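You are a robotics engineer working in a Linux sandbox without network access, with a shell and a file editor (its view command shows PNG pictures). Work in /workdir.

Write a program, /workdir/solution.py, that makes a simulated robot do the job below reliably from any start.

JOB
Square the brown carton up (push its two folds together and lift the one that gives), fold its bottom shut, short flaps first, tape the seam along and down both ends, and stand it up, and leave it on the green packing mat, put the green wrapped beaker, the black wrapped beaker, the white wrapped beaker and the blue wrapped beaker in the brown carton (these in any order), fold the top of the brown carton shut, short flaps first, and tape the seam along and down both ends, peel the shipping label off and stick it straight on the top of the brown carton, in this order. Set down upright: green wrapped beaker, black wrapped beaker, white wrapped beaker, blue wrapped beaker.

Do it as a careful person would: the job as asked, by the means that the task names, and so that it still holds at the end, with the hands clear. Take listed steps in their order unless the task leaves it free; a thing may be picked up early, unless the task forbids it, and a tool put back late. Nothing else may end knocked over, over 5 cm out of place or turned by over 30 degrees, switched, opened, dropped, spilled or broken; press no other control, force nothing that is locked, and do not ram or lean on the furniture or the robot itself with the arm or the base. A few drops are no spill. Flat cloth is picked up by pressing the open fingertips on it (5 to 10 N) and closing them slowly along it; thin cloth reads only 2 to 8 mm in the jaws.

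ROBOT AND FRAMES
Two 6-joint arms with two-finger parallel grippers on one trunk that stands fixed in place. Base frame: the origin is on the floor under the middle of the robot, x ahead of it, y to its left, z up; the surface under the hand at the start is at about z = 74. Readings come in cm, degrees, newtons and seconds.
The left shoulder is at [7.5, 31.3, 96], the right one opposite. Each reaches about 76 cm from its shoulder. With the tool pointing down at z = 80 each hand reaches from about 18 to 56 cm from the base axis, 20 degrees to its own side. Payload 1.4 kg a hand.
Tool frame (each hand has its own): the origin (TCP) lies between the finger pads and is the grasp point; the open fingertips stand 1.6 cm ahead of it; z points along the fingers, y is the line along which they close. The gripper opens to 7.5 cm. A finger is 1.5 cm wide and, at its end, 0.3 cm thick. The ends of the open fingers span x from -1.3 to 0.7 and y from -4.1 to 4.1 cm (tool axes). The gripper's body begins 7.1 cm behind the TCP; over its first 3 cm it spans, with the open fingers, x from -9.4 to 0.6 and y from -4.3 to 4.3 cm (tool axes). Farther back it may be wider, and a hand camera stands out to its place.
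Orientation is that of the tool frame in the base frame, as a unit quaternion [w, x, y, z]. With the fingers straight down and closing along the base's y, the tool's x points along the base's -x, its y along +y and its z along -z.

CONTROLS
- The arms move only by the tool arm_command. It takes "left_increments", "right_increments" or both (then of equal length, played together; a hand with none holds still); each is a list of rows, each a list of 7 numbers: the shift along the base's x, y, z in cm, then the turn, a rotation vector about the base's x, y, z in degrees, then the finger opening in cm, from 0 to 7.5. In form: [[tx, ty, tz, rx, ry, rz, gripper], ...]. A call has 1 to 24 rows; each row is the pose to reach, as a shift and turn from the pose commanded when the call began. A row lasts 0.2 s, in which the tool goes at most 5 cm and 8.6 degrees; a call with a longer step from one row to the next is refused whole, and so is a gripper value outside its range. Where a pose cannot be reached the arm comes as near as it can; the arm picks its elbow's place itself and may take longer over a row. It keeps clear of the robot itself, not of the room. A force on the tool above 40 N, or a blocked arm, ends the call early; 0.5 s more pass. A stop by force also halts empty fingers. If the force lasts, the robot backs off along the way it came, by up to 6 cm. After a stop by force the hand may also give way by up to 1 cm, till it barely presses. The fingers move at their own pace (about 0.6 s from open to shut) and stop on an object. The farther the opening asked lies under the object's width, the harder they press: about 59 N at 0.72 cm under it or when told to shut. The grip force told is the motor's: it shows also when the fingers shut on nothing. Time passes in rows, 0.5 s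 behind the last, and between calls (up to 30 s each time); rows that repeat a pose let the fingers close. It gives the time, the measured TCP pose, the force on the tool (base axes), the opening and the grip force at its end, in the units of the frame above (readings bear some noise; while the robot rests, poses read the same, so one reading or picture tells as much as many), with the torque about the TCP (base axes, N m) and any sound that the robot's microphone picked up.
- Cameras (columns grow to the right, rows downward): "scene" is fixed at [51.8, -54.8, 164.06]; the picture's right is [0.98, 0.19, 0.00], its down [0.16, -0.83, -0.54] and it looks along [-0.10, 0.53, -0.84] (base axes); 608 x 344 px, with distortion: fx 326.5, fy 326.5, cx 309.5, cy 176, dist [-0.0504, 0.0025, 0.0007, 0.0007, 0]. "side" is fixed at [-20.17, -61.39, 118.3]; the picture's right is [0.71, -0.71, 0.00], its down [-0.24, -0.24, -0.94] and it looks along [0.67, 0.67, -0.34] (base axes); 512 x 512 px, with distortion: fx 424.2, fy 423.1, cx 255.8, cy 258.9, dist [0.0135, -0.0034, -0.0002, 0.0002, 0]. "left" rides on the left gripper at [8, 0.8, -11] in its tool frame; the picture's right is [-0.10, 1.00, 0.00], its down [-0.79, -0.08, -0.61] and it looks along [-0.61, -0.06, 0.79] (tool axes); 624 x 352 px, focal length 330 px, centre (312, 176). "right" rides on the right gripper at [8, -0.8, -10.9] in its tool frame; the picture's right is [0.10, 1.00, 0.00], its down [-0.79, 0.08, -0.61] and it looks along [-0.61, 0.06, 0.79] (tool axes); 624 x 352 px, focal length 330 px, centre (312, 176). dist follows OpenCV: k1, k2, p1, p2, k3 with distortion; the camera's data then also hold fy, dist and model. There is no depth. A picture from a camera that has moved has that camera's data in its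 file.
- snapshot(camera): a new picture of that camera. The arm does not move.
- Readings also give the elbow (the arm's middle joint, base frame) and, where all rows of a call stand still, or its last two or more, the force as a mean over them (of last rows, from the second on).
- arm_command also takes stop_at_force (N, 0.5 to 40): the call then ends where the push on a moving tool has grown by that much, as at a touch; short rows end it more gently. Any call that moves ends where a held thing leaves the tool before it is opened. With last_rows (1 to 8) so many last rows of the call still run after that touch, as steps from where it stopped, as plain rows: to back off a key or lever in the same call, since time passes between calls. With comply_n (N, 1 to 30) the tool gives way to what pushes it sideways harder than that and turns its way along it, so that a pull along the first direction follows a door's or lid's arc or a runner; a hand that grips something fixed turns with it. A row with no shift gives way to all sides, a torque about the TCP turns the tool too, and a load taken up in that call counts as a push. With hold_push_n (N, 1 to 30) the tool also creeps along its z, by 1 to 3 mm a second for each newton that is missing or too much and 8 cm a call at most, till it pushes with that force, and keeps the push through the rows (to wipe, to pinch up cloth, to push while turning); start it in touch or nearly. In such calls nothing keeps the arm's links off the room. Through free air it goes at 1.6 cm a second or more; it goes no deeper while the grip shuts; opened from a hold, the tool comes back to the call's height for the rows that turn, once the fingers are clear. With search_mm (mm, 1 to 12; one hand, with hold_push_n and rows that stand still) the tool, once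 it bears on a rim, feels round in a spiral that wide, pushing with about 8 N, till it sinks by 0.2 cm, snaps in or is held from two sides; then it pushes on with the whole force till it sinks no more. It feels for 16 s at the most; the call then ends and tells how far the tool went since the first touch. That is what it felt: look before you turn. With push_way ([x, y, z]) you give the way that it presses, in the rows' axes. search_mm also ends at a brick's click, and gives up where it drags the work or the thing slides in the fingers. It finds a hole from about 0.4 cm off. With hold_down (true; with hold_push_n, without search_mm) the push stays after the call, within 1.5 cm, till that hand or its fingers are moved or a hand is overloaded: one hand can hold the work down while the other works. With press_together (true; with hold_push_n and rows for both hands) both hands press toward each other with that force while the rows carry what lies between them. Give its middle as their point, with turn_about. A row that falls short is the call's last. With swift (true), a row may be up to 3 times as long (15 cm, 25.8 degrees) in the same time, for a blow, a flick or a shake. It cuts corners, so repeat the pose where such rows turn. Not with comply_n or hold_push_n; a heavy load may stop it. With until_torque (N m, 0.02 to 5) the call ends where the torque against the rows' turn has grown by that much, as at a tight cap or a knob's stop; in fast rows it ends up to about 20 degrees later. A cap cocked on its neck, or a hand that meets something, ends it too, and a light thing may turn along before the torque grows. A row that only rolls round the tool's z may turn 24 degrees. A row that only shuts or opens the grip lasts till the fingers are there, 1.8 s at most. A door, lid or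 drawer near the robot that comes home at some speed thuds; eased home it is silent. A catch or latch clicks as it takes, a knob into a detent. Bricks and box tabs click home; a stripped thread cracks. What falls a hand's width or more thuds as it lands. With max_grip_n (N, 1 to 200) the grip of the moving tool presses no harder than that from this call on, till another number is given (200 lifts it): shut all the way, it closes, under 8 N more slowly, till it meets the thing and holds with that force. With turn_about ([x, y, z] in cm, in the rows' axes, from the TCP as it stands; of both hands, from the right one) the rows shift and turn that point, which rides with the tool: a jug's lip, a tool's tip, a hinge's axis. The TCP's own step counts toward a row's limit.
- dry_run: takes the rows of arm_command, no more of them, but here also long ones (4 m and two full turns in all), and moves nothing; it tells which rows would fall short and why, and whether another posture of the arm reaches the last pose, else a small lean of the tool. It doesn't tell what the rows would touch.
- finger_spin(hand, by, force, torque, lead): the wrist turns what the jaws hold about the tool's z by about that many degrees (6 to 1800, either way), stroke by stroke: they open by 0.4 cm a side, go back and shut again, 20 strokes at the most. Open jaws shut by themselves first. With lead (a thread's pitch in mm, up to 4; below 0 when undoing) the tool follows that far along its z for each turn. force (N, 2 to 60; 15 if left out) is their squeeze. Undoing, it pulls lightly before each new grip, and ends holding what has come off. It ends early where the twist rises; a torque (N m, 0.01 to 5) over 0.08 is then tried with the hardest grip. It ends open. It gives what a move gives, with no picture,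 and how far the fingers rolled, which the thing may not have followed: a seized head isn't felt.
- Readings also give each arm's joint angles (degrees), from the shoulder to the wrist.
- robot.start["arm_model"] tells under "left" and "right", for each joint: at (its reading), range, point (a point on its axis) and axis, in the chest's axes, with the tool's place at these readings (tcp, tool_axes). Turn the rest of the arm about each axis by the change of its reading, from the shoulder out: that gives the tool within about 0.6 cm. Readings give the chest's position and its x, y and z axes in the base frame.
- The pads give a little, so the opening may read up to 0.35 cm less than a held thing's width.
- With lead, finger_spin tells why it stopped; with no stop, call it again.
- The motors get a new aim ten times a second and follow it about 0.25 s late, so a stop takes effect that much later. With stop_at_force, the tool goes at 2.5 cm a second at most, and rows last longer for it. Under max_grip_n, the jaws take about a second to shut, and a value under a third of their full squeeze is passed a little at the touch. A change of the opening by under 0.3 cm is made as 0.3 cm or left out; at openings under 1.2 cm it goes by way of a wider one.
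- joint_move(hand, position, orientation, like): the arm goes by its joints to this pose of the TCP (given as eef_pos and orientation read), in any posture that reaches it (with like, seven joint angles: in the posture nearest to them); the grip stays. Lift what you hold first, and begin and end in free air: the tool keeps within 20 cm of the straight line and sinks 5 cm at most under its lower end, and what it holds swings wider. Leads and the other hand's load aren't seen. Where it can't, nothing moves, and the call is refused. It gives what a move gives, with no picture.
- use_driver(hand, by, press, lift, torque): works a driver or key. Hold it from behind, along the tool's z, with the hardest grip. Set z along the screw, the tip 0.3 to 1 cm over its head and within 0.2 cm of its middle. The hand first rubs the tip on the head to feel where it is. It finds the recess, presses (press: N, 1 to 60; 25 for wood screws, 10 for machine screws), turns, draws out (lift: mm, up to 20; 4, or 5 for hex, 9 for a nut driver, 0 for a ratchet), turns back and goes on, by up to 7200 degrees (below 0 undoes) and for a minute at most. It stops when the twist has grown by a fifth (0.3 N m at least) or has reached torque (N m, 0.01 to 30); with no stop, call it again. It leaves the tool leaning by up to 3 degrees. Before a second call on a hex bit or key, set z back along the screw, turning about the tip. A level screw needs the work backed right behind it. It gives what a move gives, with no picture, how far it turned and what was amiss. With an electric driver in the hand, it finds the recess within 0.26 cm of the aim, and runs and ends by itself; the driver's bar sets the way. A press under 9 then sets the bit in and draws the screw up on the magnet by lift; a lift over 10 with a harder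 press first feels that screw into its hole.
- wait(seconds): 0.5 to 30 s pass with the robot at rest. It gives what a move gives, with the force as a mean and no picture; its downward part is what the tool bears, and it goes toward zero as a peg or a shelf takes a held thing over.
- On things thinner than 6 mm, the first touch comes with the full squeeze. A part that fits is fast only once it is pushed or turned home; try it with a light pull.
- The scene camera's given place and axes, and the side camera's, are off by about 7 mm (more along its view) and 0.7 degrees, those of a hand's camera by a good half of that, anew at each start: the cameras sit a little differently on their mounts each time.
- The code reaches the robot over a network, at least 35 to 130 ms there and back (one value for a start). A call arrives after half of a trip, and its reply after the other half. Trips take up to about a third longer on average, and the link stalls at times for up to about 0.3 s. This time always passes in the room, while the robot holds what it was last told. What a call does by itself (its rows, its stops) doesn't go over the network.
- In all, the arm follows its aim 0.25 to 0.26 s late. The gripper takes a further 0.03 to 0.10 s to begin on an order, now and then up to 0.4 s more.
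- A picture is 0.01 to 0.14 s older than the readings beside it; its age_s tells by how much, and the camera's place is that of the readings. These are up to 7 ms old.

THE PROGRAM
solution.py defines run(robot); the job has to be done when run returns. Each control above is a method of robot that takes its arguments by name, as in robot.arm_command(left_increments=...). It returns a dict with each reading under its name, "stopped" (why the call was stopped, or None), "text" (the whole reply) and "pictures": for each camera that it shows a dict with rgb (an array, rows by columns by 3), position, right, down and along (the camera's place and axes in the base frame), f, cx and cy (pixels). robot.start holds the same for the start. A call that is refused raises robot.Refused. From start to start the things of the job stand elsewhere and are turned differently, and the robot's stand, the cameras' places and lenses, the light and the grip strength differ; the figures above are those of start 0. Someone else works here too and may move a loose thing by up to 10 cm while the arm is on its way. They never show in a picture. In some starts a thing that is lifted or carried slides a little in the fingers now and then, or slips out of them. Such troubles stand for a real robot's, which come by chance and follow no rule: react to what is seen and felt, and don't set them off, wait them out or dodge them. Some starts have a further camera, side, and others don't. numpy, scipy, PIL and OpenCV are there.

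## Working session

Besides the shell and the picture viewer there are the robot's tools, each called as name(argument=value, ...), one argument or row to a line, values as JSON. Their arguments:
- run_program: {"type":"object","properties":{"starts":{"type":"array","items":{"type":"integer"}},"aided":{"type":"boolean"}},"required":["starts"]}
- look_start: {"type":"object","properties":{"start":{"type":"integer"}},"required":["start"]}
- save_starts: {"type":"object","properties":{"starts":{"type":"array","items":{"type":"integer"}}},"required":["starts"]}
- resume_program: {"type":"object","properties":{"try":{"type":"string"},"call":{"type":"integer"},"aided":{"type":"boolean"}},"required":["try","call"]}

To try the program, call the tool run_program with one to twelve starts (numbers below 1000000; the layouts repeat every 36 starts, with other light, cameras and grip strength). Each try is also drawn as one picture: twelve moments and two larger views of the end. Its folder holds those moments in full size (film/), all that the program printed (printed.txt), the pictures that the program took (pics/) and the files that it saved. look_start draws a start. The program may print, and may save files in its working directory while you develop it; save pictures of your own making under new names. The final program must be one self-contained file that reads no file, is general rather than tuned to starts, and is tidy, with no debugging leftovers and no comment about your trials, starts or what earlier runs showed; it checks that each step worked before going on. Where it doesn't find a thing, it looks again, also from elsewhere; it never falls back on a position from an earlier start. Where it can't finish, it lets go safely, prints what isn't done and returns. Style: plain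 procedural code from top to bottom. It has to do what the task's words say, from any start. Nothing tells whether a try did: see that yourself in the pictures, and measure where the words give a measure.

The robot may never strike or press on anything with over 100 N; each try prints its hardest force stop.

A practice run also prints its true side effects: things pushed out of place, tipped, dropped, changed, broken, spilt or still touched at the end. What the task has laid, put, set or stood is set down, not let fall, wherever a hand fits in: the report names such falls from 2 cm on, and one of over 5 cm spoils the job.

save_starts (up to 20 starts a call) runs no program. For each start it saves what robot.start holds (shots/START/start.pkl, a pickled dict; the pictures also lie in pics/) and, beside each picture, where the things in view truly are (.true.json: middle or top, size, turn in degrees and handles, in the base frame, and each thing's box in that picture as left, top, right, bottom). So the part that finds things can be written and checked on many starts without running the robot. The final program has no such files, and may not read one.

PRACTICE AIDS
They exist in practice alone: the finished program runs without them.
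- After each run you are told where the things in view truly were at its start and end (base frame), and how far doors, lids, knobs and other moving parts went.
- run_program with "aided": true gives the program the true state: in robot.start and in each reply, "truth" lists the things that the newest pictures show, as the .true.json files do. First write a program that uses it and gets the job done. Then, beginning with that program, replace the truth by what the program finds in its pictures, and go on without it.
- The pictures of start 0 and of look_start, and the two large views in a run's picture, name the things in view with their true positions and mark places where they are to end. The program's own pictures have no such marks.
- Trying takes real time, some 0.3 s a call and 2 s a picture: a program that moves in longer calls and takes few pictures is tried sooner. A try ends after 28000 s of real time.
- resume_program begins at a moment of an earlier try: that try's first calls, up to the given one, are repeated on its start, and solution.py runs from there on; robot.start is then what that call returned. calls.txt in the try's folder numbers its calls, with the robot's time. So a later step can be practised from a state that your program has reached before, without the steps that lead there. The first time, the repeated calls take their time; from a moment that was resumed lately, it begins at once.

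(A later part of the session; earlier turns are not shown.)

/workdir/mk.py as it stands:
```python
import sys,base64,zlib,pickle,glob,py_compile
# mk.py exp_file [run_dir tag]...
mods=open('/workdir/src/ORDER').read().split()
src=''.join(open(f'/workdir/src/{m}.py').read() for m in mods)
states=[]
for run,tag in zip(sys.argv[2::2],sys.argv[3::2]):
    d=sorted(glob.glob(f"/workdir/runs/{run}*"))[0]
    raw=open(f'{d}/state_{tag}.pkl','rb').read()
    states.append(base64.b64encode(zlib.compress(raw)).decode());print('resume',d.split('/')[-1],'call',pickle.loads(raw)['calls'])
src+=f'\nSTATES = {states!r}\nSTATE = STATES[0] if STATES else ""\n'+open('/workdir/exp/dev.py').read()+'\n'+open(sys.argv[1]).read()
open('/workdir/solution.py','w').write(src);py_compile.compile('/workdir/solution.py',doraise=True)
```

```bash
cd /workdir && head -c 2500 runs/099_start6/printed.txt | sed 's/  *$//' | head -40; cat src/flaps.py; python3 mk.py exp/e33.py 093_start10 s6
```

```text
state match [0.0]
  gun q0.40 [64.9 -50.6] h67 -1
  gun q0.73 [64.8 -51.0] h66 -1
  gun q0.62 [50.6 -48.5] h109 -1
  gun q0.59 [45.3 -47.2] h158 -1
  held [ 55.1 -52.9  77.4] [ 0.2 -0.2  0.5] w2.2 [46.0, -47.4, 76.7] 176
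  hangs [ 52.1 -51.7 102.8] [ 0.2 -0.2 -0.4] w2.2 [52.4, -49.8, 90.6] 102
  stands [ 51.7 -51.5 100.5] [-0.2  0.   0.3] w2.2 [56.2, -51.3, 89.4] 80
  leans [ 31.7 -43.9  82.4] [ 0.3 -0.5  0.2] w2.2 [44.5, -47.2, 79.9] 13
ALL DONE t=1281


# ---------------------------------------------------------------- moving the carton and folding its flaps

def shift_carton(middle, heading, goal, goal_heading, weight=1.3):
    """Takes the carton between both hands by its end walls and sets it down at another place and heading."""
    lean = {h: [best_lean(h, lambda a: [at_end(h, c, turn, a, gap) for gap in (0, 2.5)], 15, most=56) for c, turn in ((middle, heading), (goal, goal_heading))] for h in SIDE}
    squeeze = 5.7 + weight / 4

    def both(t, up=0.0, *how):
        return {h: at_end(h, middle + (goal - middle) * t + up * EZ, heading + (goal_heading - heading) * t, np.interp(t, (0, 1), lean[h]), *how) for h in SIDE}

    swing(**both(0, 14, 5), grips={"left": 0, "right": 0})
    confirm_carton()
    together(both(0, 5, 4), both(0, 0, 2.5))
    together(both(0), both(0, 0, 0, squeeze), *[both(t, 0.8, 0, squeeze, -weight / 2) for t in np.linspace(0, 1, 5)], both(1, 0, 0, squeeze, 1), both(1), both(1, 0, 2.5), step=1, turn=3)
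    together(both(1, 5, 4), both(1, 14, 5))


def flap_pair(top, heading, long):
    """Two opposite flaps, one for each hand, with the roll and the leans (flap up, flap level) that suit each arm."""
    pair = {"top": top - (not long) * rot(EZ, heading) @ vec(0.5, 0, 0.4), "heading": heading - 90 * long, "half": 7.67 if long else 11.17, "force": 6.8 if long else 3.8}
    for h in SIDE:
        suit_leans(pair, h, 0, *((4, -20) if long else (24, 24)))
    return pair


def suit_leans(pair, hand, roll, wanted, least):
    pair[hand] = (roll, *[best_lean(hand, lambda a: [pushing({**pair, hand: (roll, a, a)}, hand, angle, 6.5)], wanted, least) for angle in (0, 90)])


def on_flap(pair, hand, angle, radius):
    """A point on the outside of a hand's flap, and the way into the flap."""
    out, a = SIDE[hand] * rot(EZ, pair["heading"]) @ EY, np.radians(angle)
    normal = out * np.cos(a) + EZ * np.sin(a)
    return pair["top"] + pair["half"] * out + radius * (EZ * np.cos(a) - out * np.sin(a)) + 0.2 * normal, -normal


def leaning(pair, hand, point):
    """The angle at which a hand's flap would touch a point."""
    hinge, inward = on_flap(pair, hand, 0, 0)
    return np.degrees(np.arctan2((point - hinge) @ inward, (point - hinge)[2]))


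def pushing(pair, hand, angle, radius=5.7, force=0.0, gap=0.0):
    """The waypoint with a hand's shut fingertips on its flap; below radius 0 they are on the wall."""
    p, into = on_flap(pair, hand, angle, radius)
    axes = hand_axes(pair["heading"], np.interp(angle, (0, 90), pair[hand][1:]), -SIDE[hand] * (38 - angle / 7)) @ rot(EZ, pair[hand][0])
    return tip_at(p - gap * into, axes, force * into)


def on_both(pair, left, right, gap=0.0, up=0.0):
    return {h: (w[0] + up * EZ, *w[1:]) for h, w in (("left", pushing(pair, "left", *left, gap=gap)), ("right", pushing(pair, "right", *right, gap=gap)))}


def bracing(pair, hand, angle, radius):
    """The waypoint, for any level push on the carton, of a hand that takes it up low on its flap or on the wall."""
    def waypoint(level):
        giving = angle + level * (radius > 0)
        return pushing(pair, hand, giving, radius, level / np.cos(np.radians(giving)))
    return waypoint


def fold_flap(pair, hand, first, last, brace):
    """Folds one flap from an angle to another, while the other hand braces the carton.

    The arms are softer than the crease, so it goes in short steps, each with the force that the last one showed to be needed."""
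    other = "left" if hand == "right" else "right"
    inward = on_flap(pair, hand, 0, 0)[1]

    def both(angle, force):
        return {hand: pushing(pair, hand, angle, 5.7, force), other: brace(force * max(0, np.cos(np.radians(angle))))}

    angle, force = first + 12.0, pair["force"]
    together(both(first, 0), both(first + 6, force / 2), step=0.8)
    for count in range(16):
        waypoints = both(angle, force)
        together(waypoints, step=0.8)
        push = waypoints[hand][2][:3]
        give = 0.03 * push + ((pose(other)[0] - aim(other)[0]) @ inward + 0.04 * push @ inward) * inward
        ahead = leaning(pair, hand, tip(hand) - give) - leaning(pair, hand, aim(hand)[0] + aim(hand)[1] @ TIP)
        mark("a%d f%.1f s%.1f" % (angle, force, angle + ahead))  #D
        if angle + ahead > min(last - 8, 72) or FAKE:
            break
        if count > 7 and angle + ahead < 12:
            raise Failed("a flap does not give")
        force = np.clip(force - 0.09 * np.clip(ahead, -10, 15) + (0.2 if angle < 25 else -0.2), 2.5, pair["force"] + 3.5)
        angle = np.clip(angle + ahead + 9, 12, last)
    if last > 80:
        together(both(82, force + 1), both(90, force + 1), step=0.8)
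        mark("end")  #D


def fold_short_flaps(top, heading, ends):
    """Breaks each short flap over by itself, then bends both in well past level and holds them till the creases have set."""
    pair = flap_pair(top, heading, False)
    swing(**on_both(pair, (0,), (0,), 2.5, 5.5), grips={"left": 0, "right": 0})
    confirm_carton()
    together(on_both(pair, (0, 2.5), (0,), 2.5))
    fold_flap(pair, "right", 0, 58, bracing(pair, "left", 0, 2.5))
    together(on_both(pair, (0, 2.5), (28,)), on_both(pair, (0,), (26, 2.5), 0.5), step=1.2)
    fold_flap(pair, "left", 0, 58, bracing(pair, "right", 27, 2.5))
    together(on_both(pair, (28,), (27, 2.5)), on_both(pair, (26,), (26,), 0.3),
             *[on_both(pair, (min(a, ends[0]), 5.7, 4), (min(a, ends[1]), 5.7, 4)) for a in range(45, 150, 15)], step=1)
    print("short", [round(leaning(pair, h, tip(h))) for h in SIDE])  #D
    if any(leaning(pair, h, tip(h)) < end - 18 for h, end in zip(SIDE, ends)):
        raise Failed("a short flap did not go down")
    pause(30)
    rising = [on_both(pair, (a,), (a,)) for a in range(135, 55, -15)] + [on_both(pair, (60,), (60,), 0, 9)]
    follow(**{h: [both[h] for both in rising] for h, end in zip(SIDE, ends) if end > 120}, step=1.5)
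    mark("free")  #D


def spread_long_flaps(top, heading):
    """Bends both long flaps a little outward, since a short flap jams on a long one that leans in."""
    def inside(hand, out, up=0.0, force=0.0):
        way = -SIDE[hand] * rot(EZ, heading) @ EX
        return tip_at(top + out * way + (6 + up) * EZ, hand_axes(heading, 24, -SIDE[hand] * 30), force * way)

    def both(*how):
        return {h: inside(h, *how) for h in SIDE}

    swing(**both(5, 7), grips={"left": 0, "right": 0})
    confirm_carton()
    together(both(5), both(6.5), both(8.5, 0, 3.5), step=1, rest=10)
    mark("spread")  #D
    together(both(6.5), both(5), both(5, 7), step=1.5)


def trap_short_flap(top, heading):
    """Keeps the right short flap down on the beakers while the left hand folds the near long flap over it."""
    short, ahead = flap_pair(top, heading, False), rot(EZ, heading) @ EX

    def holding_down(force, level=0.0):
        return tip_at(on_flap(short, "right", 104, 4.2)[0] + 2.2 * ahead, hand_axes(heading, 22, 48), -force * EZ - level / 2 * ahead)

    pair = {"top": top + 2 * rot(EZ, heading) @ EY, "heading": heading + 90, "half": 7.67, "force": 6.8}
    suit_leans(pair, "left", 180, -40, -68)
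    go("right", holding_down(3.5), holding_down(12), step=0.8, turn=4)
    mark("down")  #D
    swing(left=on_raised(pushing(pair, "left", 0, gap=2.5), 7))
    go("left", pushing(pair, "left", 0, gap=2.5))
    fold_flap(pair, "left", 0, 56, lambda level: holding_down(12, level))
    away = (holding_down(0)[0] + rot(EZ, heading) @ vec(0, -9, 9), holding_down(0)[1])
    go("right", holding_down(0), on_raised(holding_down(0), 2), away, step=1.5)
    mark("away")  #D
    go("left", *[pushing(pair, "left", a, force=f) for a, f in ((64, 5.6), (74, 5.8), (83, 6.5), (90, 7))], step=0.8)
    mark("level")  #D
    pause(5)
    go("left", pushing(pair, "left", 70), pushing(pair, "left", 45), on_raised(pushing(pair, "left", 30, gap=1), 9), step=1.5)
    mark("free")  #D


def on_raised(waypoint, by):
    return waypoint[0] + by * EZ, waypoint[1]


def straddling(top, heading, angle, gap=0.0, force=0.0, along=4.0, lean=40):
    """The waypoint for the left hand with a fingertip on each long flap."""
    a = np.radians(angle)
    half = min(3.6, 7.67 - 5.3 * np.sin(a))
    p = top + along * rot(EZ, heading) @ EY + ((7.67 - half) / np.tan(a) + 0.2 / np.sin(a) + gap) * EZ
    return tip_at(p, hand_axes(heading - 90, lean), -force * (EZ + 0.25 * rot(EZ, heading) @ EY), vec(0.7, 0, 1.6), 2 * half)


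def fold_long_flaps(top, heading, near_done):
    """Folds each long flap down once, so that both stay half shut."""
    pair = flap_pair(top, heading, True)
    swing(**on_both(pair, (0,), (0,), 2.5, 5.5), grips={"left": 0, "right": 0})
    confirm_carton()
    if near_done:
        together(on_both(pair, (0,), (0, -1.2), 2.5))
    else:
        together(on_both(pair, (0, 2.5), (0,), 2.5))
        fold_flap(pair, "right", 0, 90, bracing(pair, "left", 0, 2.5))
        pause(5)
        together(on_both(pair, (0, 2.5), (70,)), on_both(pair, (0, 4), (45,)), on_both(pair, (0,), (20, 4), 0.5), on_both(pair, (0,), (0, -1.2), 1), step=1.5)
    fold_flap(pair, "left", 0, 90, bracing(pair, "right", 0, -1.2))
    pause(5)
    together(on_both(pair, (70,), (0, -1.2)), on_both(pair, (45,), (0, -1.2), 0.5), on_both(pair, (45,), (0, 2), 3, 2), step=1.5)
    mark("free")  #D
    follow(left=[moved("left", 10 * EZ)], right=[moved("right", vec(-2, -8, 12))])


def hold_long_flaps(top, heading):
    """Presses both half shut long flaps down with the left hand's open fingers."""
    swing(left=straddling(top, heading, 48, 9, along=2), right=HOME, grips={"left": 7.2})
    confirm_carton(["left"])
    go("left", straddling(top, heading, 48, 4, along=2))
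    go("left", *[straddling(top, heading, a, 0, f, min(4, a / 20 - 0.5)) for a, f in ((50, 0), (60, 4), (75, 8), (90, 15))], step=0.8)
    print("straddle", (pose("left")[0] - aim("left")[0])[2].round(1))  #D
    if (pose("left")[0] - aim("left")[0])[2] > 1.5:
        raise Failed("the long flaps did not go down")
resume 093_start10 call 509
```

resume_program(
  try="093_start10",
  call=509,
  aided=true,
)

```text
start 10: the program ran to its end; ended at 1278 s after 83 calls; force stops 0; side effects: none; picture: runs/100_start10/film.png
truly, at the start (base frame, cm): brown carton middle [46.5, -19.3, 74.4], turned -84.0 degrees; green packing mat top [52.5, -20.0, 74.2], turned -90.0 degrees; green wrapped beaker middle [50.4, 13.9, 77.6], turned 158.0 degrees; brown carton inside top [42.0, -19.8, 82.0], turned -84.0 degrees; black wrapped beaker middle [50.0, 24.5, 77.6], turned 165.0 degrees; white wrapped beaker middle [39.7, 12.4, 77.6], turned 118.0 degrees; blue wrapped beaker middle [35.4, 22.2, 77.6], turned 136.0 degrees; shipping label middle [71.6, 14.2, 81.5], turned -102.0 degrees; brown carton left bottom flap middle [37.7, -16.7, 75.0], turned to 0.0 degrees (shut 90.0, open 0.0); brown carton front bottom flap middle [37.6, -20.3, 74.4], turned to 0.0 degrees (shut 90.0, open 0.0); brown carton left wall middle [46.1, -15.8, 75.0], turned to 2.0 degrees (shut 90.0, open 0.0); brown carton back bottom flap middle [39.2, -35.2, 75.3], turned to 0.0 degrees (shut 90.0, open 0.0); brown carton left top flap middle [54.6, -15.0, 75.0], turned to 0.0 degrees (shut 90.0, open 0.0); brown carton front top flap middle [55.3, -18.4, 74.4], turned to 0.0 degrees (shut 90.0, open 0.0); brown carton back wall middle [48.0, -34.2, 75.3], turned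 to 178.0 degrees (shut 90.0, open 0.0); brown carton right bottom flap middle [40.0, -38.6, 74.6], turned to -0.0 degrees (shut 90.0, open 0.0)
truly, at the end (base frame, cm): brown carton middle [53.3, -20.4, 79.4], turned -91.0 degrees; green packing mat top [52.5, -20.0, 74.2], turned -90.0 degrees; green wrapped beaker middle [41.7, -27.4, 78.5], turned 117.0 degrees; brown carton inside top [45.6, -20.3, 75.0], turned -91.0 degrees; black wrapped beaker middle [41.7, -20.7, 78.1], turned 109.0 degrees; white wrapped beaker middle [49.1, -27.1, 78.5], turned 86.0 degrees; blue wrapped beaker middle [48.4, -20.8, 78.1], turned 85.0 degrees; shipping label middle [71.6, 14.2, 81.5], turned -102.0 degrees; brown carton back top flap middle [41.0, -20.9, 86.9], turned to 51.9 degrees (shut 90.0, open 0.0); brown carton back wall middle [37.9, -20.8, 79.4], turned to 92.6 degrees (shut 90.0, open 0.0); brown carton right top flap middle [45.4, -28.0, 84.2], turned to 88.7 degrees (shut 90.0, open 0.0); brown carton left top flap middle [45.9, -13.2, 84.3], turned to 86.6 degrees (shut 90.0, open 0.0); brown carton front top flap middle [53.6, -20.4, 88.3], turned to -4.1 degrees (shut 90.0, open 0.0); brown carton right wall middle [45.5, -31.8, 79.4], turned to 87.4 degrees (shut 90.0, open 0.0); brown carton back bottom flap middle [41.8, -20.9, 74.4], turned to 90.0 degrees (shut 90.0, open 0.0); brown carton left wall middle [45.7, -9.4, 79.4], turned to 87.4 degrees (shut 90.0, open 0.0)
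truly, parts that move: brown carton left bottom flap turns from 90 (shut) to 0 (open) degrees: 0 at the start, 0 to 143.7 on the way, 89.7 at the end; brown carton front bottom flap turns from 90 (shut) to 0 (open) degrees: 0 at the start, -3.1 to 90.3 on the way, 90 at the end; brown carton left wall turns from 90 (shut) to 0 (open) degrees: 2 at the start, 2 to 92.5 on the way, 87.4 at the end; brown carton back bottom flap turns from 90 (shut) to 0 (open) degrees: 0 at the start, -7 to 90.3 on the way, 90 at the end; brown carton left top flap turns from 90 (shut) to 0 (open) degrees: 0 at the start, 0 to 143.6 on the way, 86.6 at the end; brown carton front top flap turns from 90 (shut) to 0 (open) degrees: 0 at the start, -16.1 to 3.3 on the way, -4.1 at the end; brown carton back wall turns from 90 (shut) to 0 (open) degrees: 178 at the start, 45 to 178 on the way, 92.6 at the end; brown carton right bottom flap turns from 90 (shut) to 0 (open) degrees: -0 at the start, -0 to 143.3 on the way, 89.8 at the end
```

```bash
cd /workdir && head -c 3500 runs/100_start10/printed.txt | sed 's/  *$//' | head -40; cat src/steps.py
```

```text
state match [0.0]
Hitch: a flap does not give
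  top open[45.8 -20.8] h1 s0 q0.42 e[0.2 -0.2] dh2 th87
  spread [ 53.6 -21.7  91.7] [-0.4 -0.2 -0.2] w0.0 None None b=-13 f=-16 l=1 r=1
short [139, 97]
  free [ 44.9 -28.   85. ] [-0.2 -1.   0.2] w0.0 None None
  down [ 46.  -28.1  84.2] [-1.5  1.  -0.3] w0.0 None None
  away [ 47.6 -37.9  93.5] [-0.1  0.1  0.1] w0.0 None None
  level [ 47.6 -38.   93.5] [-0.1  0.   0.1] w0.0 None None
  free [ 47.6 -38.   93.6] [-0.   0.   0.1] w0.0 [44.6, -46.6, 77.0] 1
  top half shut[45.6 -20.7] h-0 s0 q0.46 e[0.0 -0.1] dh0 th87 b=52 f=-4 l=87 r=89
ALL DONE t=1278



# ---------------------------------------------------------------- squaring and turning the carton

def drag_flat(middle, heading, goal):
    """Presses both hands on the flat carton and slides it toward a goal, and by up to 45 degrees toward lying straight.

    The fingertips creep over the card, so they go briskly and farther than the carton is to."""
    turn = np.clip(-1.3 * heading, -55, 55)
    shift = (goal - middle) * (1.25 + 3 / (np.linalg.norm(goal - middle) + 1.5))
    shift *= min(1, (12 if abs(heading) < 40 else 3) / (np.linalg.norm(shift) + 0.01))
    slant = np.clip(heading + turn / 2, -22, 22) - turn / 2
    across, along = np.abs(rot(EZ, slant - heading) @ EY)[:2]
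    arm = rot(EZ, slant) @ EY * min(10.5 / (across + 0.01), 15.5 / (along + 0.01), 9.5 + abs(turn) / 10)

    def spot(hand, t):
        return middle + shift * (t - 0.1) + 0.9 * EZ + SIDE[hand] * rot(EZ, turn * t) @ arm

    def waypoint(hand, t, lean, up=0.0, down=0.0):
        ahead = spot(hand, t + 0.1) - spot(hand, t)
        return tip_at(spot(hand, t) + up * EZ, hand_axes(0, lean, -SIDE[hand] * 18), down * (0.8 * ahead / (np.linalg.norm(ahead) + 0.02) - EZ))

    lean = {h: best_lean(h, lambda a: [waypoint(h, t, a) for t in (0, 1)], 12, most=56) for h in SIDE}

    def both(t, *how):
        return {h: waypoint(h, t, lean[h], *how) for h in SIDE}

    stages = 2 + int(max(np.linalg.norm(spot(h, 1) - spot(h, 0)) for h in SIDE) / 3)
    swing(**both(0, 16), grips={"left": 0, "right": 0})
    confirm_carton()
    together(both(0, 1.5), both(0))
    together(*[both(t, 0, 4) for t in np.linspace(0, 1, stages)], both(1), both(1, 1.5), both(1, 16))


def fold_corner(foot, u, angle):
    """The right fold, with the left one at foot and the walls at an angle."""
    a = np.radians(angle)
    return foot + 22.5 * u + 0.35 * EZ + 15.3 * (u * np.cos(a) + EZ * np.sin(a))


def at_left_fold(middle, heading):
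    """The waypoint for the left hand beside the flat carton, leaning back as far as it takes to clear the label feeder."""
    choices = [tip_at(middle + 20 * rot(EZ, heading) @ EY, hand_axes(heading, lean, -22)) for lean in (15, 22, 29, 36)]
    return max(choices, key=lambda w: min(clearance([w], 0, [feeder()]), 1.5))


def push_folds(middle, heading, lean, force):
    """Pushes the folds of the flat carton together, lifts the right one and squares the carton up.

    The right fingers overhang the fold, so that they bear on the upper layer alone."""
    u = rot(EZ, heading) @ -EY
    left, right = at_left_fold(middle, heading)[1], hand_axes(heading, 15, lean)
    foot, far = middle - 20.0 * u, middle + 21.8 * u
    swing(left=tip_at(foot + 16 * EZ, left), right=tip_at(far + 16 * EZ, right), grips={"left": 0, "right": 0})
    confirm_carton()
    follow(left=[tip_at(foot + EZ, left), tip_at(foot, left, -5 * EZ)], right=[tip_at(far + EZ, right), tip_at(far, right, -5 * EZ)], step=2, rest=1)
    mark("down")  #D
    foot[2], far[2] = tip("left")[2], tip("right")[2] + 0.55
    follow(left=[tip_at(foot + 1.7 * u, left, 2 * u - 3 * EZ)], right=[tip_at(far + 0.3 * EZ, right)], step=0.5, rest=2)
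    mark("touched")  #D
    foot = tip("left")
    far = foot + 36.9 * u + (far[2] - foot[2]) * EZ
    go("right", tip_at(far + 2.5 * u, right), tip_at(far, right), step=0.8)
    mark("swept")  #D

    def flat(f, up):
        return {"left": tip_at(foot, left, f * u - 3 * EZ), "right": tip_at(far + up * EZ, right, -f * u)}

    def bent(a, f):
        fold = fold_corner(foot, u, a) + 0.2 * u - min(2.5, 0.6 + a / 30) * EZ
        return {"left": tip_at(foot, left, f * u - 3 * EZ),
                "right": tip_at(fold, hand_axes(heading, 15, min(11, lean + (a - 10) / 4)), -f * u)}

    together(flat(10, 0), flat(13, 1.3), step=0.5)
    mark("seated")  #D
    if tip("left")[2] > foot[2] + 1.3 and not FAKE:
        raise Failed("the left fingers slid over the fold")
    slid = ((tip("left") - foot) @ u - 0.8) * u * (not FAKE)
    foot, far = foot + slid, far + slid
    together(flat(force, 1.5), flat(force, 1.6), flat(force, 1.8), flat(force, 2.3), flat(force, 3), bent(20, 0.72 * force), bent(30, 0.5 * force), bent(40, 0.4 * force), step=1, most_lead=25)
    mark("pushed")  #D
    together(bent(45, 9))
    span = np.linalg.norm(tip("left") - tip("right"))
    print("span %.1f" % span)  #D
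    if not 32 < span < 35.6 and not FAKE:
        together(flat(6, 0.3), flat(0, 0.3), step=1)
        raise Failed("the fold did not give")
    together(bent(60, 6), bent(75, 4), bent(90, 3), step=1)
    go("right", *[tip_at(fold_corner(foot, u, a) + out * u - 2 * EZ, aim("right")[1]) for a, out in ((70, 0.5), (50, 0.5), (35, 1), (30, 3))], step=1.5)
    go("right", moved("right", 8 * EZ))
    over_fold(foot, heading, 30)


def square_again(middle, heading, angle):
    """Squares up a carton whose walls have sprung back to an angle."""
    u = rot(EZ, heading) @ -EY
    foot = middle - (11.5 + 7.6 * np.cos(np.radians(angle))) * u
    left = at_left_fold(foot + 18.6 * u, heading)[1]
    swing(left=tip_at(foot - 4 * u + 22 * EZ, left), right=tip_at(foot + 38 * u + 24 * EZ, hand_axes(heading, 15, 22)), grips={"left": 0})
    go("left", tip_at(foot - 2 * u + 2 * EZ, left), tip_at(foot - 1.5 * u, left, -4 * EZ), tip_at(foot, left, -4 * EZ), step=2)
    over_fold(foot, heading, angle)


def over_fold(foot, heading, first):
    """Takes the raised fold between the right hand's fingers and bends the walls well past square, so that they spring back to it."""
    jaws, lean, u = 7.0, np.radians(22), rot(EZ, heading) @ -EY
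    left, right = aim("left")[1], hand_axes(heading, 15, 22)
    across, along = -u * np.cos(lean) + EZ * np.sin(lean), -u * np.sin(lean) - EZ * np.cos(lean)

    def astride(angle):
        corner, a = fold_corner(foot, u, angle), np.radians(angle)
        if angle < 70:
            return corner + 2.3 * along + jaws / 2 * across
        return corner - jaws * np.sin(a + lean) / np.sin(a) * u - jaws / 2 * across

    go("right", tip_at(astride(first) + 4 * u + 6 * EZ, right), grip=jaws)
    go("right", tip_at(astride(first) + 3 * u, right), tip_at(astride(first), right), step=1.5)
    arc = [point for point in ((first + 1, 4, 0), (45, 5, 0), (60, 4, 0), (75, 3, 3), (91, 2, 10)) if point[0] > first]
    follow(left=[tip_at(foot, left, f * u - 5 * EZ) for _, f, _ in arc], right=[tip_at(astride(a), right, -f * u - d * EZ) for a, f, d in arc], step=1)
    go("left", moved("left", -1.5 * u + 6 * EZ), moved("left", -8 * u + 20 * EZ))
    go("right", *[tip_at(astride(a), right, -f * u - d * EZ) for a, f, d in ((100, 1, 10), (115, 0, 8), (135, 0, 7))], step=1)
    pause(25)
    go("right", *[tip_at(astride(a) + up * EZ, right) for a, up in ((125, 0), (110, 0.3), (95, 1), (90, 3), (90, 10))], step=1)


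def at_end(hand, middle, heading, lean, gap=0.0, squeeze=0.0, down=0.0):
    """The waypoint with a hand's shut fingertips at the middle of its end wall."""
    inward = SIDE[hand] * rot(EZ, heading) @ -EY
    splay = 36 - min(12, max(0, -SIDE[hand] * heading / 3.5))
    return tip_at(middle - (11.35 + gap) * inward, hand_axes(heading, lean, -SIDE[hand] * splay), squeeze * inward - down * EZ)


def by_its_ends(*how):
    return {h: at_end(h, *how) for h in SIDE}


def in_reach(*pairs, room=3):
    return all(solve(h, *w[:2])[1] > room and solve(h, *w[:2])[0][2] < 158 for pair in pairs for h, w in pair.items())


def together(*pairs, **how):
    follow(**{h: [pair[h] for pair in pairs] for h in SIDE}, **how)


def turn_over(middle, heading, before, after, goal, squeeze=6.0):
    """Takes the carton between both hands by its end walls and turns its near side to the top.

    before and after are the heights of the grip over the mat; goal is where the grip ends.
    What the wrists lack of a quarter turn, the carton makes up for by rolling over its edge."""
    def on_edge(angle, lift=0.0):
        sin, cos = np.sin(np.radians(angle)), np.cos(np.radians(angle))
        return vec(goal[0] + before * (sin - 1) - after * cos, goal[1], MAT_Z + before * cos + after * sin + lift)

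    def aloft(first, amount):
        return [by_its_ends(on_edge(a, 1.5) * EZ + (middle + (on_edge(amount) - middle) * min(1.0, a / 50)) * (EX + EY), heading * (1 - a / amount), first - a, 0, squeeze)
                for a in np.linspace(0, amount, 7)]

    def least_lean(centre, least, gap=0.0):
        return min(lean for lean in range(least, 42, 2) if lean == 40 or in_reach(by_its_ends(centre, 0, lean, gap)))

    first = max(lean for lean in range(40, 72, 2) if lean == 40 or in_reach(by_its_ends(middle, heading, lean), by_its_ends(middle, heading, lean, 2.5)))
    amount = max(a for a in range(66, 91, 2) if a == 66 or in_reach(*aloft(first, a)[3:]))
    roll = [(on_edge(a), least_lean(on_edge(a), first - amount)) for a in np.linspace(amount, 90, 4)]
    last = roll[-1][1]
    print("lean", first, amount, [r[1] for r in roll])  #D
    swing(**by_its_ends(middle + 20 * EZ, heading, 40, 5), grips={"left": 0, "right": 0})
    confirm_carton()
    together(by_its_ends(middle + 8 * EZ, heading, first, 4), by_its_ends(middle, heading, first, 2.5))
    together(by_its_ends(middle, heading, first), by_its_ends(middle, heading, first, 0, squeeze), step=1)
    mark("held")  #D
    together(*aloft(first, amount), step=1.5, turn=4)
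    mark("turned")  #D
    together(by_its_ends(on_edge(amount), 0, first - amount, 0, squeeze), *[by_its_ends(centre, 0, lean, 0, squeeze, 0.5) for centre, lean in roll], step=0.6, rest=2)
    mark("down")  #D
    together(by_its_ends(on_edge(90), 0, last), by_its_ends(on_edge(90), 0, last + 4, 2.5), step=1)
    together(by_its_ends(on_edge(90, 5), 0, min(last + 24, 35), 4), by_its_ends(on_edge(90, 14), 0, 35, 5))
```

```bash
cd /workdir; cat src/kin.py src/see.py src/calib.py
```

```text
import re

import numpy as np
import cv2
from scipy.spatial.transform import Rotation as Rot
from scipy.optimize import least_squares

np.set_printoptions(precision=2, suppress=True, linewidth=170)
EX, EY, EZ = np.eye(3)
SIDE = {"left": 1.0, "right": -1.0}
LIMITS = np.array([[-148, 173], [-88, 118], [2, 175], [-88, 88], [2, 178], [-118, 118]], float)


def vec(*a):
    return np.array(a, float)


def unit(v):
    return np.asarray(v, float) / np.linalg.norm(v)


def rot(axis, deg):
    return from_rotvec(unit(axis) * deg)


def rotvec(R):
    return np.degrees(Rot.from_matrix(R).as_rotvec())


def from_rotvec(v):
    return cv2.Rodrigues(np.radians(np.asarray(v, float)))[0]


def from_quat(q):
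    return Rot.from_quat([q[1], q[2], q[3], q[0]]).as_matrix()


def to_quat(R):
    q = Rot.from_matrix(R).as_quat()
    return [float(q[3]), float(q[0]), float(q[1]), float(q[2])]


def frame(z, x):
    """Tool axes with the fingers along z and the camera's side as near to x as can be."""
    z = unit(z)
    x = unit(np.asarray(x, float) - z * np.dot(x, z))
    return np.column_stack([x, np.cross(z, x), z])


def wrap(deg):
    return (deg + 180.0) % 360.0 - 180.0


def forward(hand, q):
    """TCP, tool axes, and the points and axes of the six joints, at joint angles q."""
    s = SIDE[hand]
    pts = np.array([[6, 30 * s, 91.9], [8, 30 * s, 96], [8, 30 * s, 122.4], [2, 30 * s, 146.9], [2, 30 * s, 154.3], [2, 30 * s, 154.3]])
    axes = np.array([[0, 0, -s], [0, 1, 0], [0, 1, 0], [0, 1, 0], [-s, 0, 0], [0, 1, 0]], float)
    R, t = np.eye(3), np.zeros(3)
    P, A = [], []
    for p, a, angle in zip(pts, axes, q):
        P.append(R @ p + t)
        A.append(R @ a)
        turn = from_rotvec(a * angle)
        t = t + R @ (p - turn @ p)
        R = R @ turn
    tool = np.array([[1, 0, 0], [0, 0, -s], [0, s, 0]], float)
    return R @ vec(6.4, 13.37 * s, 154.3) + t, R @ tool, np.array(P), np.array(A)


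def inverse(hand, p, R):
    """Joint angles that reach a pose, and the degrees left to the nearest joint limit (below 0: out of reach)."""
    s = SIDE[hand]
    w = p - 4.4 * R[:, 0] - 16.63 * R[:, 2] - vec(6, 30 * s, 96)
    az = np.arctan2(w[1], w[0])
    out, normal = vec(np.cos(az), np.sin(az), 0), vec(-np.sin(az), np.cos(az), 0)
    z = R[:, 2]
    q5 = np.degrees(np.arccos(np.clip(-s * np.dot(z, normal), -1, 1)))
    pitch = np.arctan2(np.dot(z, out), z[2])
    a, b = np.dot(w, out) - 2 - 7.4 * np.sin(pitch), w[2] - 7.4 * np.cos(pitch)
    upper, fore, kink = 26.4, np.hypot(6, 24.5), np.arctan2(6, 24.5)
    c = (a * a + b * b - upper ** 2 - fore ** 2) / (2 * upper * fore)
    bend = np.arccos(np.clip(c, -1, 1))
    q2 = np.arctan2(a, b) - np.arctan2(fore * np.sin(bend), upper + fore * np.cos(bend))
    q3 = bend + kink
    q4 = wrap(np.degrees(pitch - q2 - q3))
    x0 = out * np.cos(pitch) - EZ * np.sin(pitch)
    q6 = -s * np.degrees(np.arctan2(np.dot(np.cross(x0, R[:, 0]), z), np.dot(x0, R[:, 0])))
    q = vec(-s * np.degrees(az), np.degrees(q2), np.degrees(q3), q4, q5, q6)
    room = min(np.min(q - LIMITS[:, 0]), np.min(LIMITS[:, 1] - q), np.degrees(bend) - 12 - 100 * max(0.0, c - 1))
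    return q, room


# ---------------------------------------------------------------- pictures

def as_view(camera, pic):
    """A picture with its camera; a hand camera's place follows from the joints and the calibration."""
    view = {"name": camera, "rgb": pic["rgb"], "f": vec(pic["f"], pic.get("fy", pic["f"])), "mid": vec(pic["cx"] - 0.5, pic["cy"] - 0.5),
            "dist": np.array(pic.get("dist", np.zeros(5)), float), "at": np.array(pic["position"], float),
            "axes": np.column_stack([pic["right"], pic["down"], pic["along"]])}
    view["soft"] = cv2.GaussianBlur(pic["rgb"].astype(np.float32), (0, 0), 0.8)
    if camera in SIDE:
        p, R = np.array(S["now"][camera + "_eef_pos"]), from_quat(S["now"][camera + "_orientation"])
        view["on_tool"] = (R.T @ (view["at"] - p), R.T @ view["axes"])
        view["q"] = joints(camera) + sag(camera, joints(camera))
        view["width"] = width(camera)
        place_view(view, S["offset"][camera], S["shift"][camera], S["mount"][camera])
    elif camera in S.get("fixed", {}):
        view["at"], view["axes"] = S["fixed"][camera]
    return view


def place_view(view, offset, shift, mount):
    p, R = forward(view["name"], view["q"] + offset)[:2]
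    view["tool"] = (p + shift, R)
    view["at"] = p + shift + R @ (view["on_tool"][0] + mount[:3])
    view["axes"] = R @ from_rotvec(mount[3:]) @ view["on_tool"][1]


def look(camera):
    reply = S["robot"].snapshot(camera=camera)
    return as_view(camera, reply["pictures"][camera])


def project(view, points):
    """Pixels of points; those behind the camera land far outside the picture."""
    local = (np.asarray(points, float) - view["at"]) @ view["axes"]
    xy = local[..., :2] / np.maximum(local[..., 2:], 0.01)
    if view["dist"].any():
        k1, k2, p1, p2, _ = view["dist"]
        x, y = xy[..., 0], xy[..., 1]
        r2 = np.minimum(x * x + y * y, 2.5)
        gain = 1 + k1 * r2 + k2 * r2 * r2
        xy = np.stack([x * gain + 2 * p1 * x * y + p2 * (r2 + 2 * x * x), y * gain + p1 * (r2 + 2 * y * y) + 2 * p2 * x * y], -1)
    return xy * view["f"] + view["mid"]


def local_rays(view, pixels):
    xy = (np.asarray(pixels, float).reshape(-1, 2) - view["mid"]) / view["f"]
    if view["dist"].any() and len(xy):
        xy = cv2.undistortPoints(xy[:, None], np.eye(3), view["dist"])[:, 0]
    return np.column_stack([xy, np.ones(len(xy))])


def on_plane(view, pixels, z):
    rays = local_rays(view, pixels) @ view["axes"].T
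    return view["at"] + rays * ((z - view["at"][2]) / np.minimum(rays[:, 2], -1e-3))[:, None]


def inside(view, pixels, margin=2):
    rows, cols = view["rgb"].shape[:2]
    return (pixels[..., 0] >= margin) & (pixels[..., 1] >= margin) & (pixels[..., 0] < cols - 1 - margin) & (pixels[..., 1] < rows - 1 - margin)


def sample(image, pixels):
    """Values of an image at pixels of any shape."""
    flat = np.clip(pixels.reshape(-1, 2), -10, 5000).astype(np.float32)
    count = len(flat)
    flat = np.vstack([flat, np.zeros((-count % 1024 + 1024, 2), np.float32)]).reshape(-1, 1024, 2)
    out = cv2.remap(image, flat[..., 0], flat[..., 1], cv2.INTER_LINEAR, borderMode=cv2.BORDER_REPLICATE)
    return out.reshape(-1, *image.shape[2:])[:count].reshape(*pixels.shape[:-1], *image.shape[2:])


def gripper_mask(view):
    """The part of a hand camera's picture that its own gripper covers."""
    if "mask" not in view:
        mask = np.zeros(view["rgb"].shape[:2], np.uint8)
        if view["name"] in SIDE:
            p, R = view["tool"]
            half = view["width"] / 2
            parts = [[(x, s * (half + y), z) for x, y, z in FINGER] for s in (-1, 1)]
            parts.append([(x, y, -6.3) for x in (-9.5, 1.2) for y in (-6.5, 6.5)] + [(1.2, y, -7.5) for y in (-6.5, 6.5)])
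            for part in parts:
                hull = cv2.convexHull(np.clip(project(view, p + np.array(part) @ R.T), -2000, 2000).astype(np.int32))
                cv2.fillConvexPoly(mask, hull, 1)
            mask = cv2.dilate(mask, np.ones((7, 7), np.uint8))
        view["mask"] = mask
    return view["mask"]


def view_pose(camera_at, target, camera_side):
    """A tool pose that puts the hand camera at a place, with the target in the clear part of its picture."""
    R = frame(np.asarray(target, float) - camera_at, camera_side) @ rot(EY, 26)
    return np.asarray(camera_at, float) - R @ vec(8, 0, -11), R


def azimuth(hand, point):
    return float(np.degrees(np.arctan2(point[1] - 30 * SIDE[hand], point[0] - 6)))


def vantage(hand, target, swerve=0.0, distance=42.0):
    """A pose from which a hand camera looks down at a target, clear of the robot and above all that stands on the table."""
    def option(slope, turn):
        way = rot(EZ, azimuth(hand, target) + swerve + turn) @ rot(EY, slope) @ EX
        eye = target - max(distance, (106 - target[2]) / -way[2]) * way
        tool = view_pose(eye, target, way * vec(-1, -1, 0))
        return min(spare(hand, tool), 12) - abs(slope - 56) / 8 - abs(turn) / 12 - max(16 - eye[0], 0), tool
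    return max((option(slope, turn) for slope in range(32, 89, 4) for turn in range(-90, 91, 15)), key=lambda o: o[0])[1]


def inspect(target, hands=SIDE, swerve=0.0, distance=42.0):
    """Pictures of a place from one hand after the other."""
    views = []
    for hand in hands:
        swing(**{**{h: HOME for h in hands}, hand: vantage(hand, target, swerve, distance)}, grips={hand: 0})
        views.append(look(hand))
    return views


# ---------------------------------------------------------------- finding the mat, and calibrating arms and cameras on it

def mat_green(view):
    r, g, b = np.moveaxis(view["soft"], -1, 0)
    mask = ((g - r) / (g + r + 20) > 0.10) & (g > 0.95 * b)
    return cv2.morphologyEx(mask.astype(np.uint8), cv2.MORPH_OPEN, np.ones((3, 3), np.uint8))


def green_rim(view):
    """Rays to points where green meets wood or card, with the direction in the picture that leads off the green."""
    points, normals = [np.zeros((0, 2))], [np.zeros((0, 2))]
    for contour in cv2.findContours(mat_green(view), cv2.RETR_LIST, cv2.CHAIN_APPROX_NONE)[0]:
        c = contour[:, 0].astype(float)
        along = np.roll(c, -5, 0) - np.roll(c, 5, 0)
        length = np.linalg.norm(along, axis=1)
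        keep = (length > 9.5) & inside(view, c, 6) & (np.arange(len(c)) % 4 == 0) & (len(c) > 40)
        points.append(c[keep])
        normals.append(along[keep, ::-1] * vec(-1, 1) / length[keep, None])
    points, normals = np.vstack(points), np.vstack(normals)
    steps = np.arange(-5, 5.01, 0.5)
    profile = sample(view["soft"], points[:, None] + normals[:, None] * steps[None, :, None])
    near, far = profile[:, :3].mean(1), profile[:, -3:].mean(1)
    keep = (far[:, 0] > near[:, 0] + 35) & (far[:, 0] > far[:, 1])
    slope = np.diff(profile[..., 0], axis=1)
    k, i = slope.argmax(1).clip(2, len(steps) - 4), np.arange(len(points))
    a, b, c = slope[i, k - 2], slope[i, k], slope[i, k + 2]
    at = steps[k] + 0.25 + np.clip(0.5 * (a - c) / (a - 2 * b + c - 1e-6), -1, 1)
    return local_rays(view, (points + normals * at[:, None])[keep]), normals[keep]


def mat_corners(mat):
    return vec(mat[0], mat[1], MAT_Z) + (vec((-1, -1, 0), (1, -1, 0), (1, 1, 0), (-1, 1, 0)) * MAT_HALF) @ rot(EZ, mat[2]).T


def mat_lines(view, mat):
    corners = mat_corners(mat) - view["at"]
    lines = np.cross(corners, np.roll(corners, -1, 0)) @ view["axes"]
    return lines / np.linalg.norm(lines[:, :2], axis=1, keepdims=True)


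def match_rim(view, mat, reach):
    """The points of the green's rim that lie within so many pixels of an edge of the mat, and that edge."""
    if "rim" not in view:
        view["rim"] = green_rim(view)
    rays, normals = view["rim"]
    lines, corners = mat_lines(view, mat), mat_corners(mat)
    cost = np.abs(rays @ lines.T) * view["f"][0] + 1e3 * (normals @ lines[:, :2].T < np.cos(np.radians(9 if reach < 8 else 15)))
    world = rays @ view["axes"].T
    ground = view["at"] + world * ((MAT_Z - view["at"][2]) / np.minimum(world[:, 2], -1e-3))[:, None]
    for k in range(4):
        edge = corners[(k + 1) % 4] - corners[k]
        t = (ground - corners[k]) @ unit(edge)
        cost[:, k] += 1e3 * ((t < -reach / 4) | (t > np.linalg.norm(edge) + reach / 4))
    keep = cost.min(1) < reach
    return rays[keep], cost.argmin(1)[keep]


def rough_mat(views):
    """The place of the mat that covers the most green and the least bare rim, from any pictures."""
    xs, ys = np.arange(10, 90, 0.5), np.arange(-70, 50, 0.5)
    grid = np.stack([*np.meshgrid(xs, ys, indexing="ij"), np.full((len(xs), len(ys)), MAT_Z)], -1)
    green = np.zeros(grid.shape[:2], np.float32)
    for view in views:
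        pixels = project(view, grid)
        green += sample(mat_green(view).astype(np.float32), pixels) * inside(view, pixels) * (0.3 if view["name"] in SIDE else 1.0)
    size = np.array([4 * MAT_HALF[1], 4 * MAT_HALF[0]], int)
    score = sum(cv2.boxFilter(green, -1, tuple(int(v) for v in size + grow), normalize=False, borderType=cv2.BORDER_CONSTANT) for grow in (-2, 1, 4))
    if score.max() < 300:
        return None
    i, j = np.nonzero(score >= 0.995 * score.max())
    return vec(xs[i].mean(), ys[j].mean(), 0)


def finger_tips(views):
    """Pixels of the two open fingertips, which stand still while the background changes."""
    bright = np.percentile([v["rgb"].max(2) for v in views], 75, axis=0).astype(np.float32)
    fine = cv2.resize(bright, None, fx=4, fy=4, interpolation=cv2.INTER_CUBIC)
    tips = []
    for left in (175, 355):
        window = fine[4 * 85:4 * 200, 4 * left:4 * (left + 100)]
        level = (np.percentile(window, 5) + np.percentile(window[:120], 50)) / 2
        labels = cv2.connectedComponents((window < level).astype(np.uint8))[1]
        if not labels[-1].any():
            return None
        rows, cols = np.nonzero(labels == np.bincount(labels[-1][labels[-1] > 0]).argmax())
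        tips.append(((cols[rows < rows.min() + 12].mean() + 0.5) / 4 + left - 0.5, rows.min() / 4 + 84.5))
    return np.array(tips)


def calibrate(views, mat):
    """Fits the joints' zeros, the cameras' mounts and the mat's place to the mat's edges in all pictures."""
    fixed = [v for v in views if v["name"] not in SIDE][:1]
    given = [(np.array(S["robot"].start["pictures"][v["name"]]["position"], float), np.column_stack([S["robot"].start["pictures"][v["name"]][k] for k in ("right", "down", "along")])) for v in fixed]
    moving = {h: [v for v in views if v["name"] == h] for h in SIDE}
    tips = {h: finger_tips([v for v in moving[h] if v["width"] > 7.4]) for h in SIDE}
    spread = np.concatenate([[0.7, 1, 1, 4, 1.5, 1.5, 1.5, 0.8, 0.6, 0.35, 0.35, 0.35, 0.35, 0.35, 0.35]] * 2 + [[0.5, 0.5, 0.7, 0.45, 0.45, 0.45, 10, 10, 0.5]])
    start = np.zeros(39)
    start[36:38] = mat[:2]

    def place(x):
        for k, h in enumerate(SIDE):
            for v in moving[h]:
                place_view(v, x[15 * k:15 * k + 6], x[15 * k + 6:15 * k + 9], x[15 * k + 9:15 * k + 15])
        for v, (at, axes) in zip(fixed, given):
            v["at"], v["axes"] = at + x[30:33], from_rotvec(x[33:36]) @ axes

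    used = moving["left"] + moving["right"] + fixed
    x = start.copy()
    for reach in (70, 45, 28, 16, 9, 5, 3):
        place(x)
        matches = [match_rim(v, x[36:], reach) for v in used]

        def misfit(y):
            place(y)
            out = [(mat_lines(v, y[36:])[k] * rays).sum(1) * v["f"][0] / 3 for v, (rays, k) in zip(used, matches)]
            for h in SIDE:
                if tips[h] is not None:
                    v = moving[h][0]
                    seen = project(v, v["tool"][0] + vec((0.57, -3.95, 1.6), (0.57, 3.95, 1.6)) @ v["tool"][1].T)
                    out += [(seen - tips[h]).ravel() / 3] * 6
            return np.concatenate(out + [(y - start) / spread / 3] * 3)

        fit = least_squares(misfit, x, loss="soft_l1", f_scale=reach / 12, max_nfev=5)
        x = fit.x
    place(x)
    for k, h in enumerate(SIDE):
        S["offset"][h], S["shift"][h], S["mount"][h] = x[15 * k:15 * k + 6], x[15 * k + 6:15 * k + 9], x[15 * k + 9:15 * k + 15]
    S["fixed"] = {v["name"]: (v["at"], v["axes"]) for v in fixed}
    S["mat"] = x[36:]
    return {h: sum(len(m[1]) for v, m in zip(used, matches) if v["name"] == h) for h in SIDE}, np.median(np.abs(fit.fun[:-117])) * 3


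def survey_poses(hand, mat, count):
    """Poses from which the hand camera sees the mat's rim, as unlike each other in the joints as can be."""
    s, middle, dice = SIDE[hand], vec(mat[0], mat[1], MAT_Z), np.random.default_rng(0)
    found = []
    for _ in range(1500):
        target = middle + vec(dice.uniform(-12, 12), dice.uniform(-18, 18), 0)
        at = vec(dice.uniform(20, 52), mat[1] + s * dice.uniform(-8, 42), dice.uniform(100, 124))
        way = unit(target - at)
        p, R = view_pose(at, target, rot(way, dice.uniform(0, 360)) @ np.cross(way, EX))
        q, room = inverse(hand, p, R)
        if way[2] < -0.62 and room > 10 and p[2] > 94 and 25 < p[0] < mat[0] + 8 and R[2, 2] < -0.45 and q[2] < 135:
            found.append(q)
    scale = vec(1.5, 1.5, 1, 1, 1.2, 0.6)
    chosen = [S["goal"][hand]]
    for _ in range(count):
        chosen.append(max(found, key=lambda q: min(np.linalg.norm((q - c) * scale) for c in chosen)))
    order, left = chosen[:1], chosen[1:]
    while left:
        order.append(left.pop(int(np.argmin([np.abs(q - order[-1]).max() for q in left]))))
    return order[1:]


def survey():
    """Looks at the table from all sides and calibrates on the mat. Returns the pictures."""
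    views = [as_view(name, pic) for name, pic in S["robot"].start["pictures"].items()]
    swing(left=HOME, right=HOME)
    swing(left=ASIDE, right=ASIDE)
    scene = look("scene")
    swing(left=HOME, right=HOME)
    mat = rough_mat([scene] + [v for v in views if v["name"] != "scene"])
    if mat is None:
        raise Failed("the mat is not to be seen")
    views = [scene]
    for hand in SIDE:
        for q in survey_poses(hand, mat, 12):
            swing(**{hand: q})
            views.append(look(hand))
        swing(**{hand: HOME})
    points, misfit = calibrate(views, mat)
    print("calibrated", points, round(float(misfit), 2), mat, S["mat"])  #D
    return views
```

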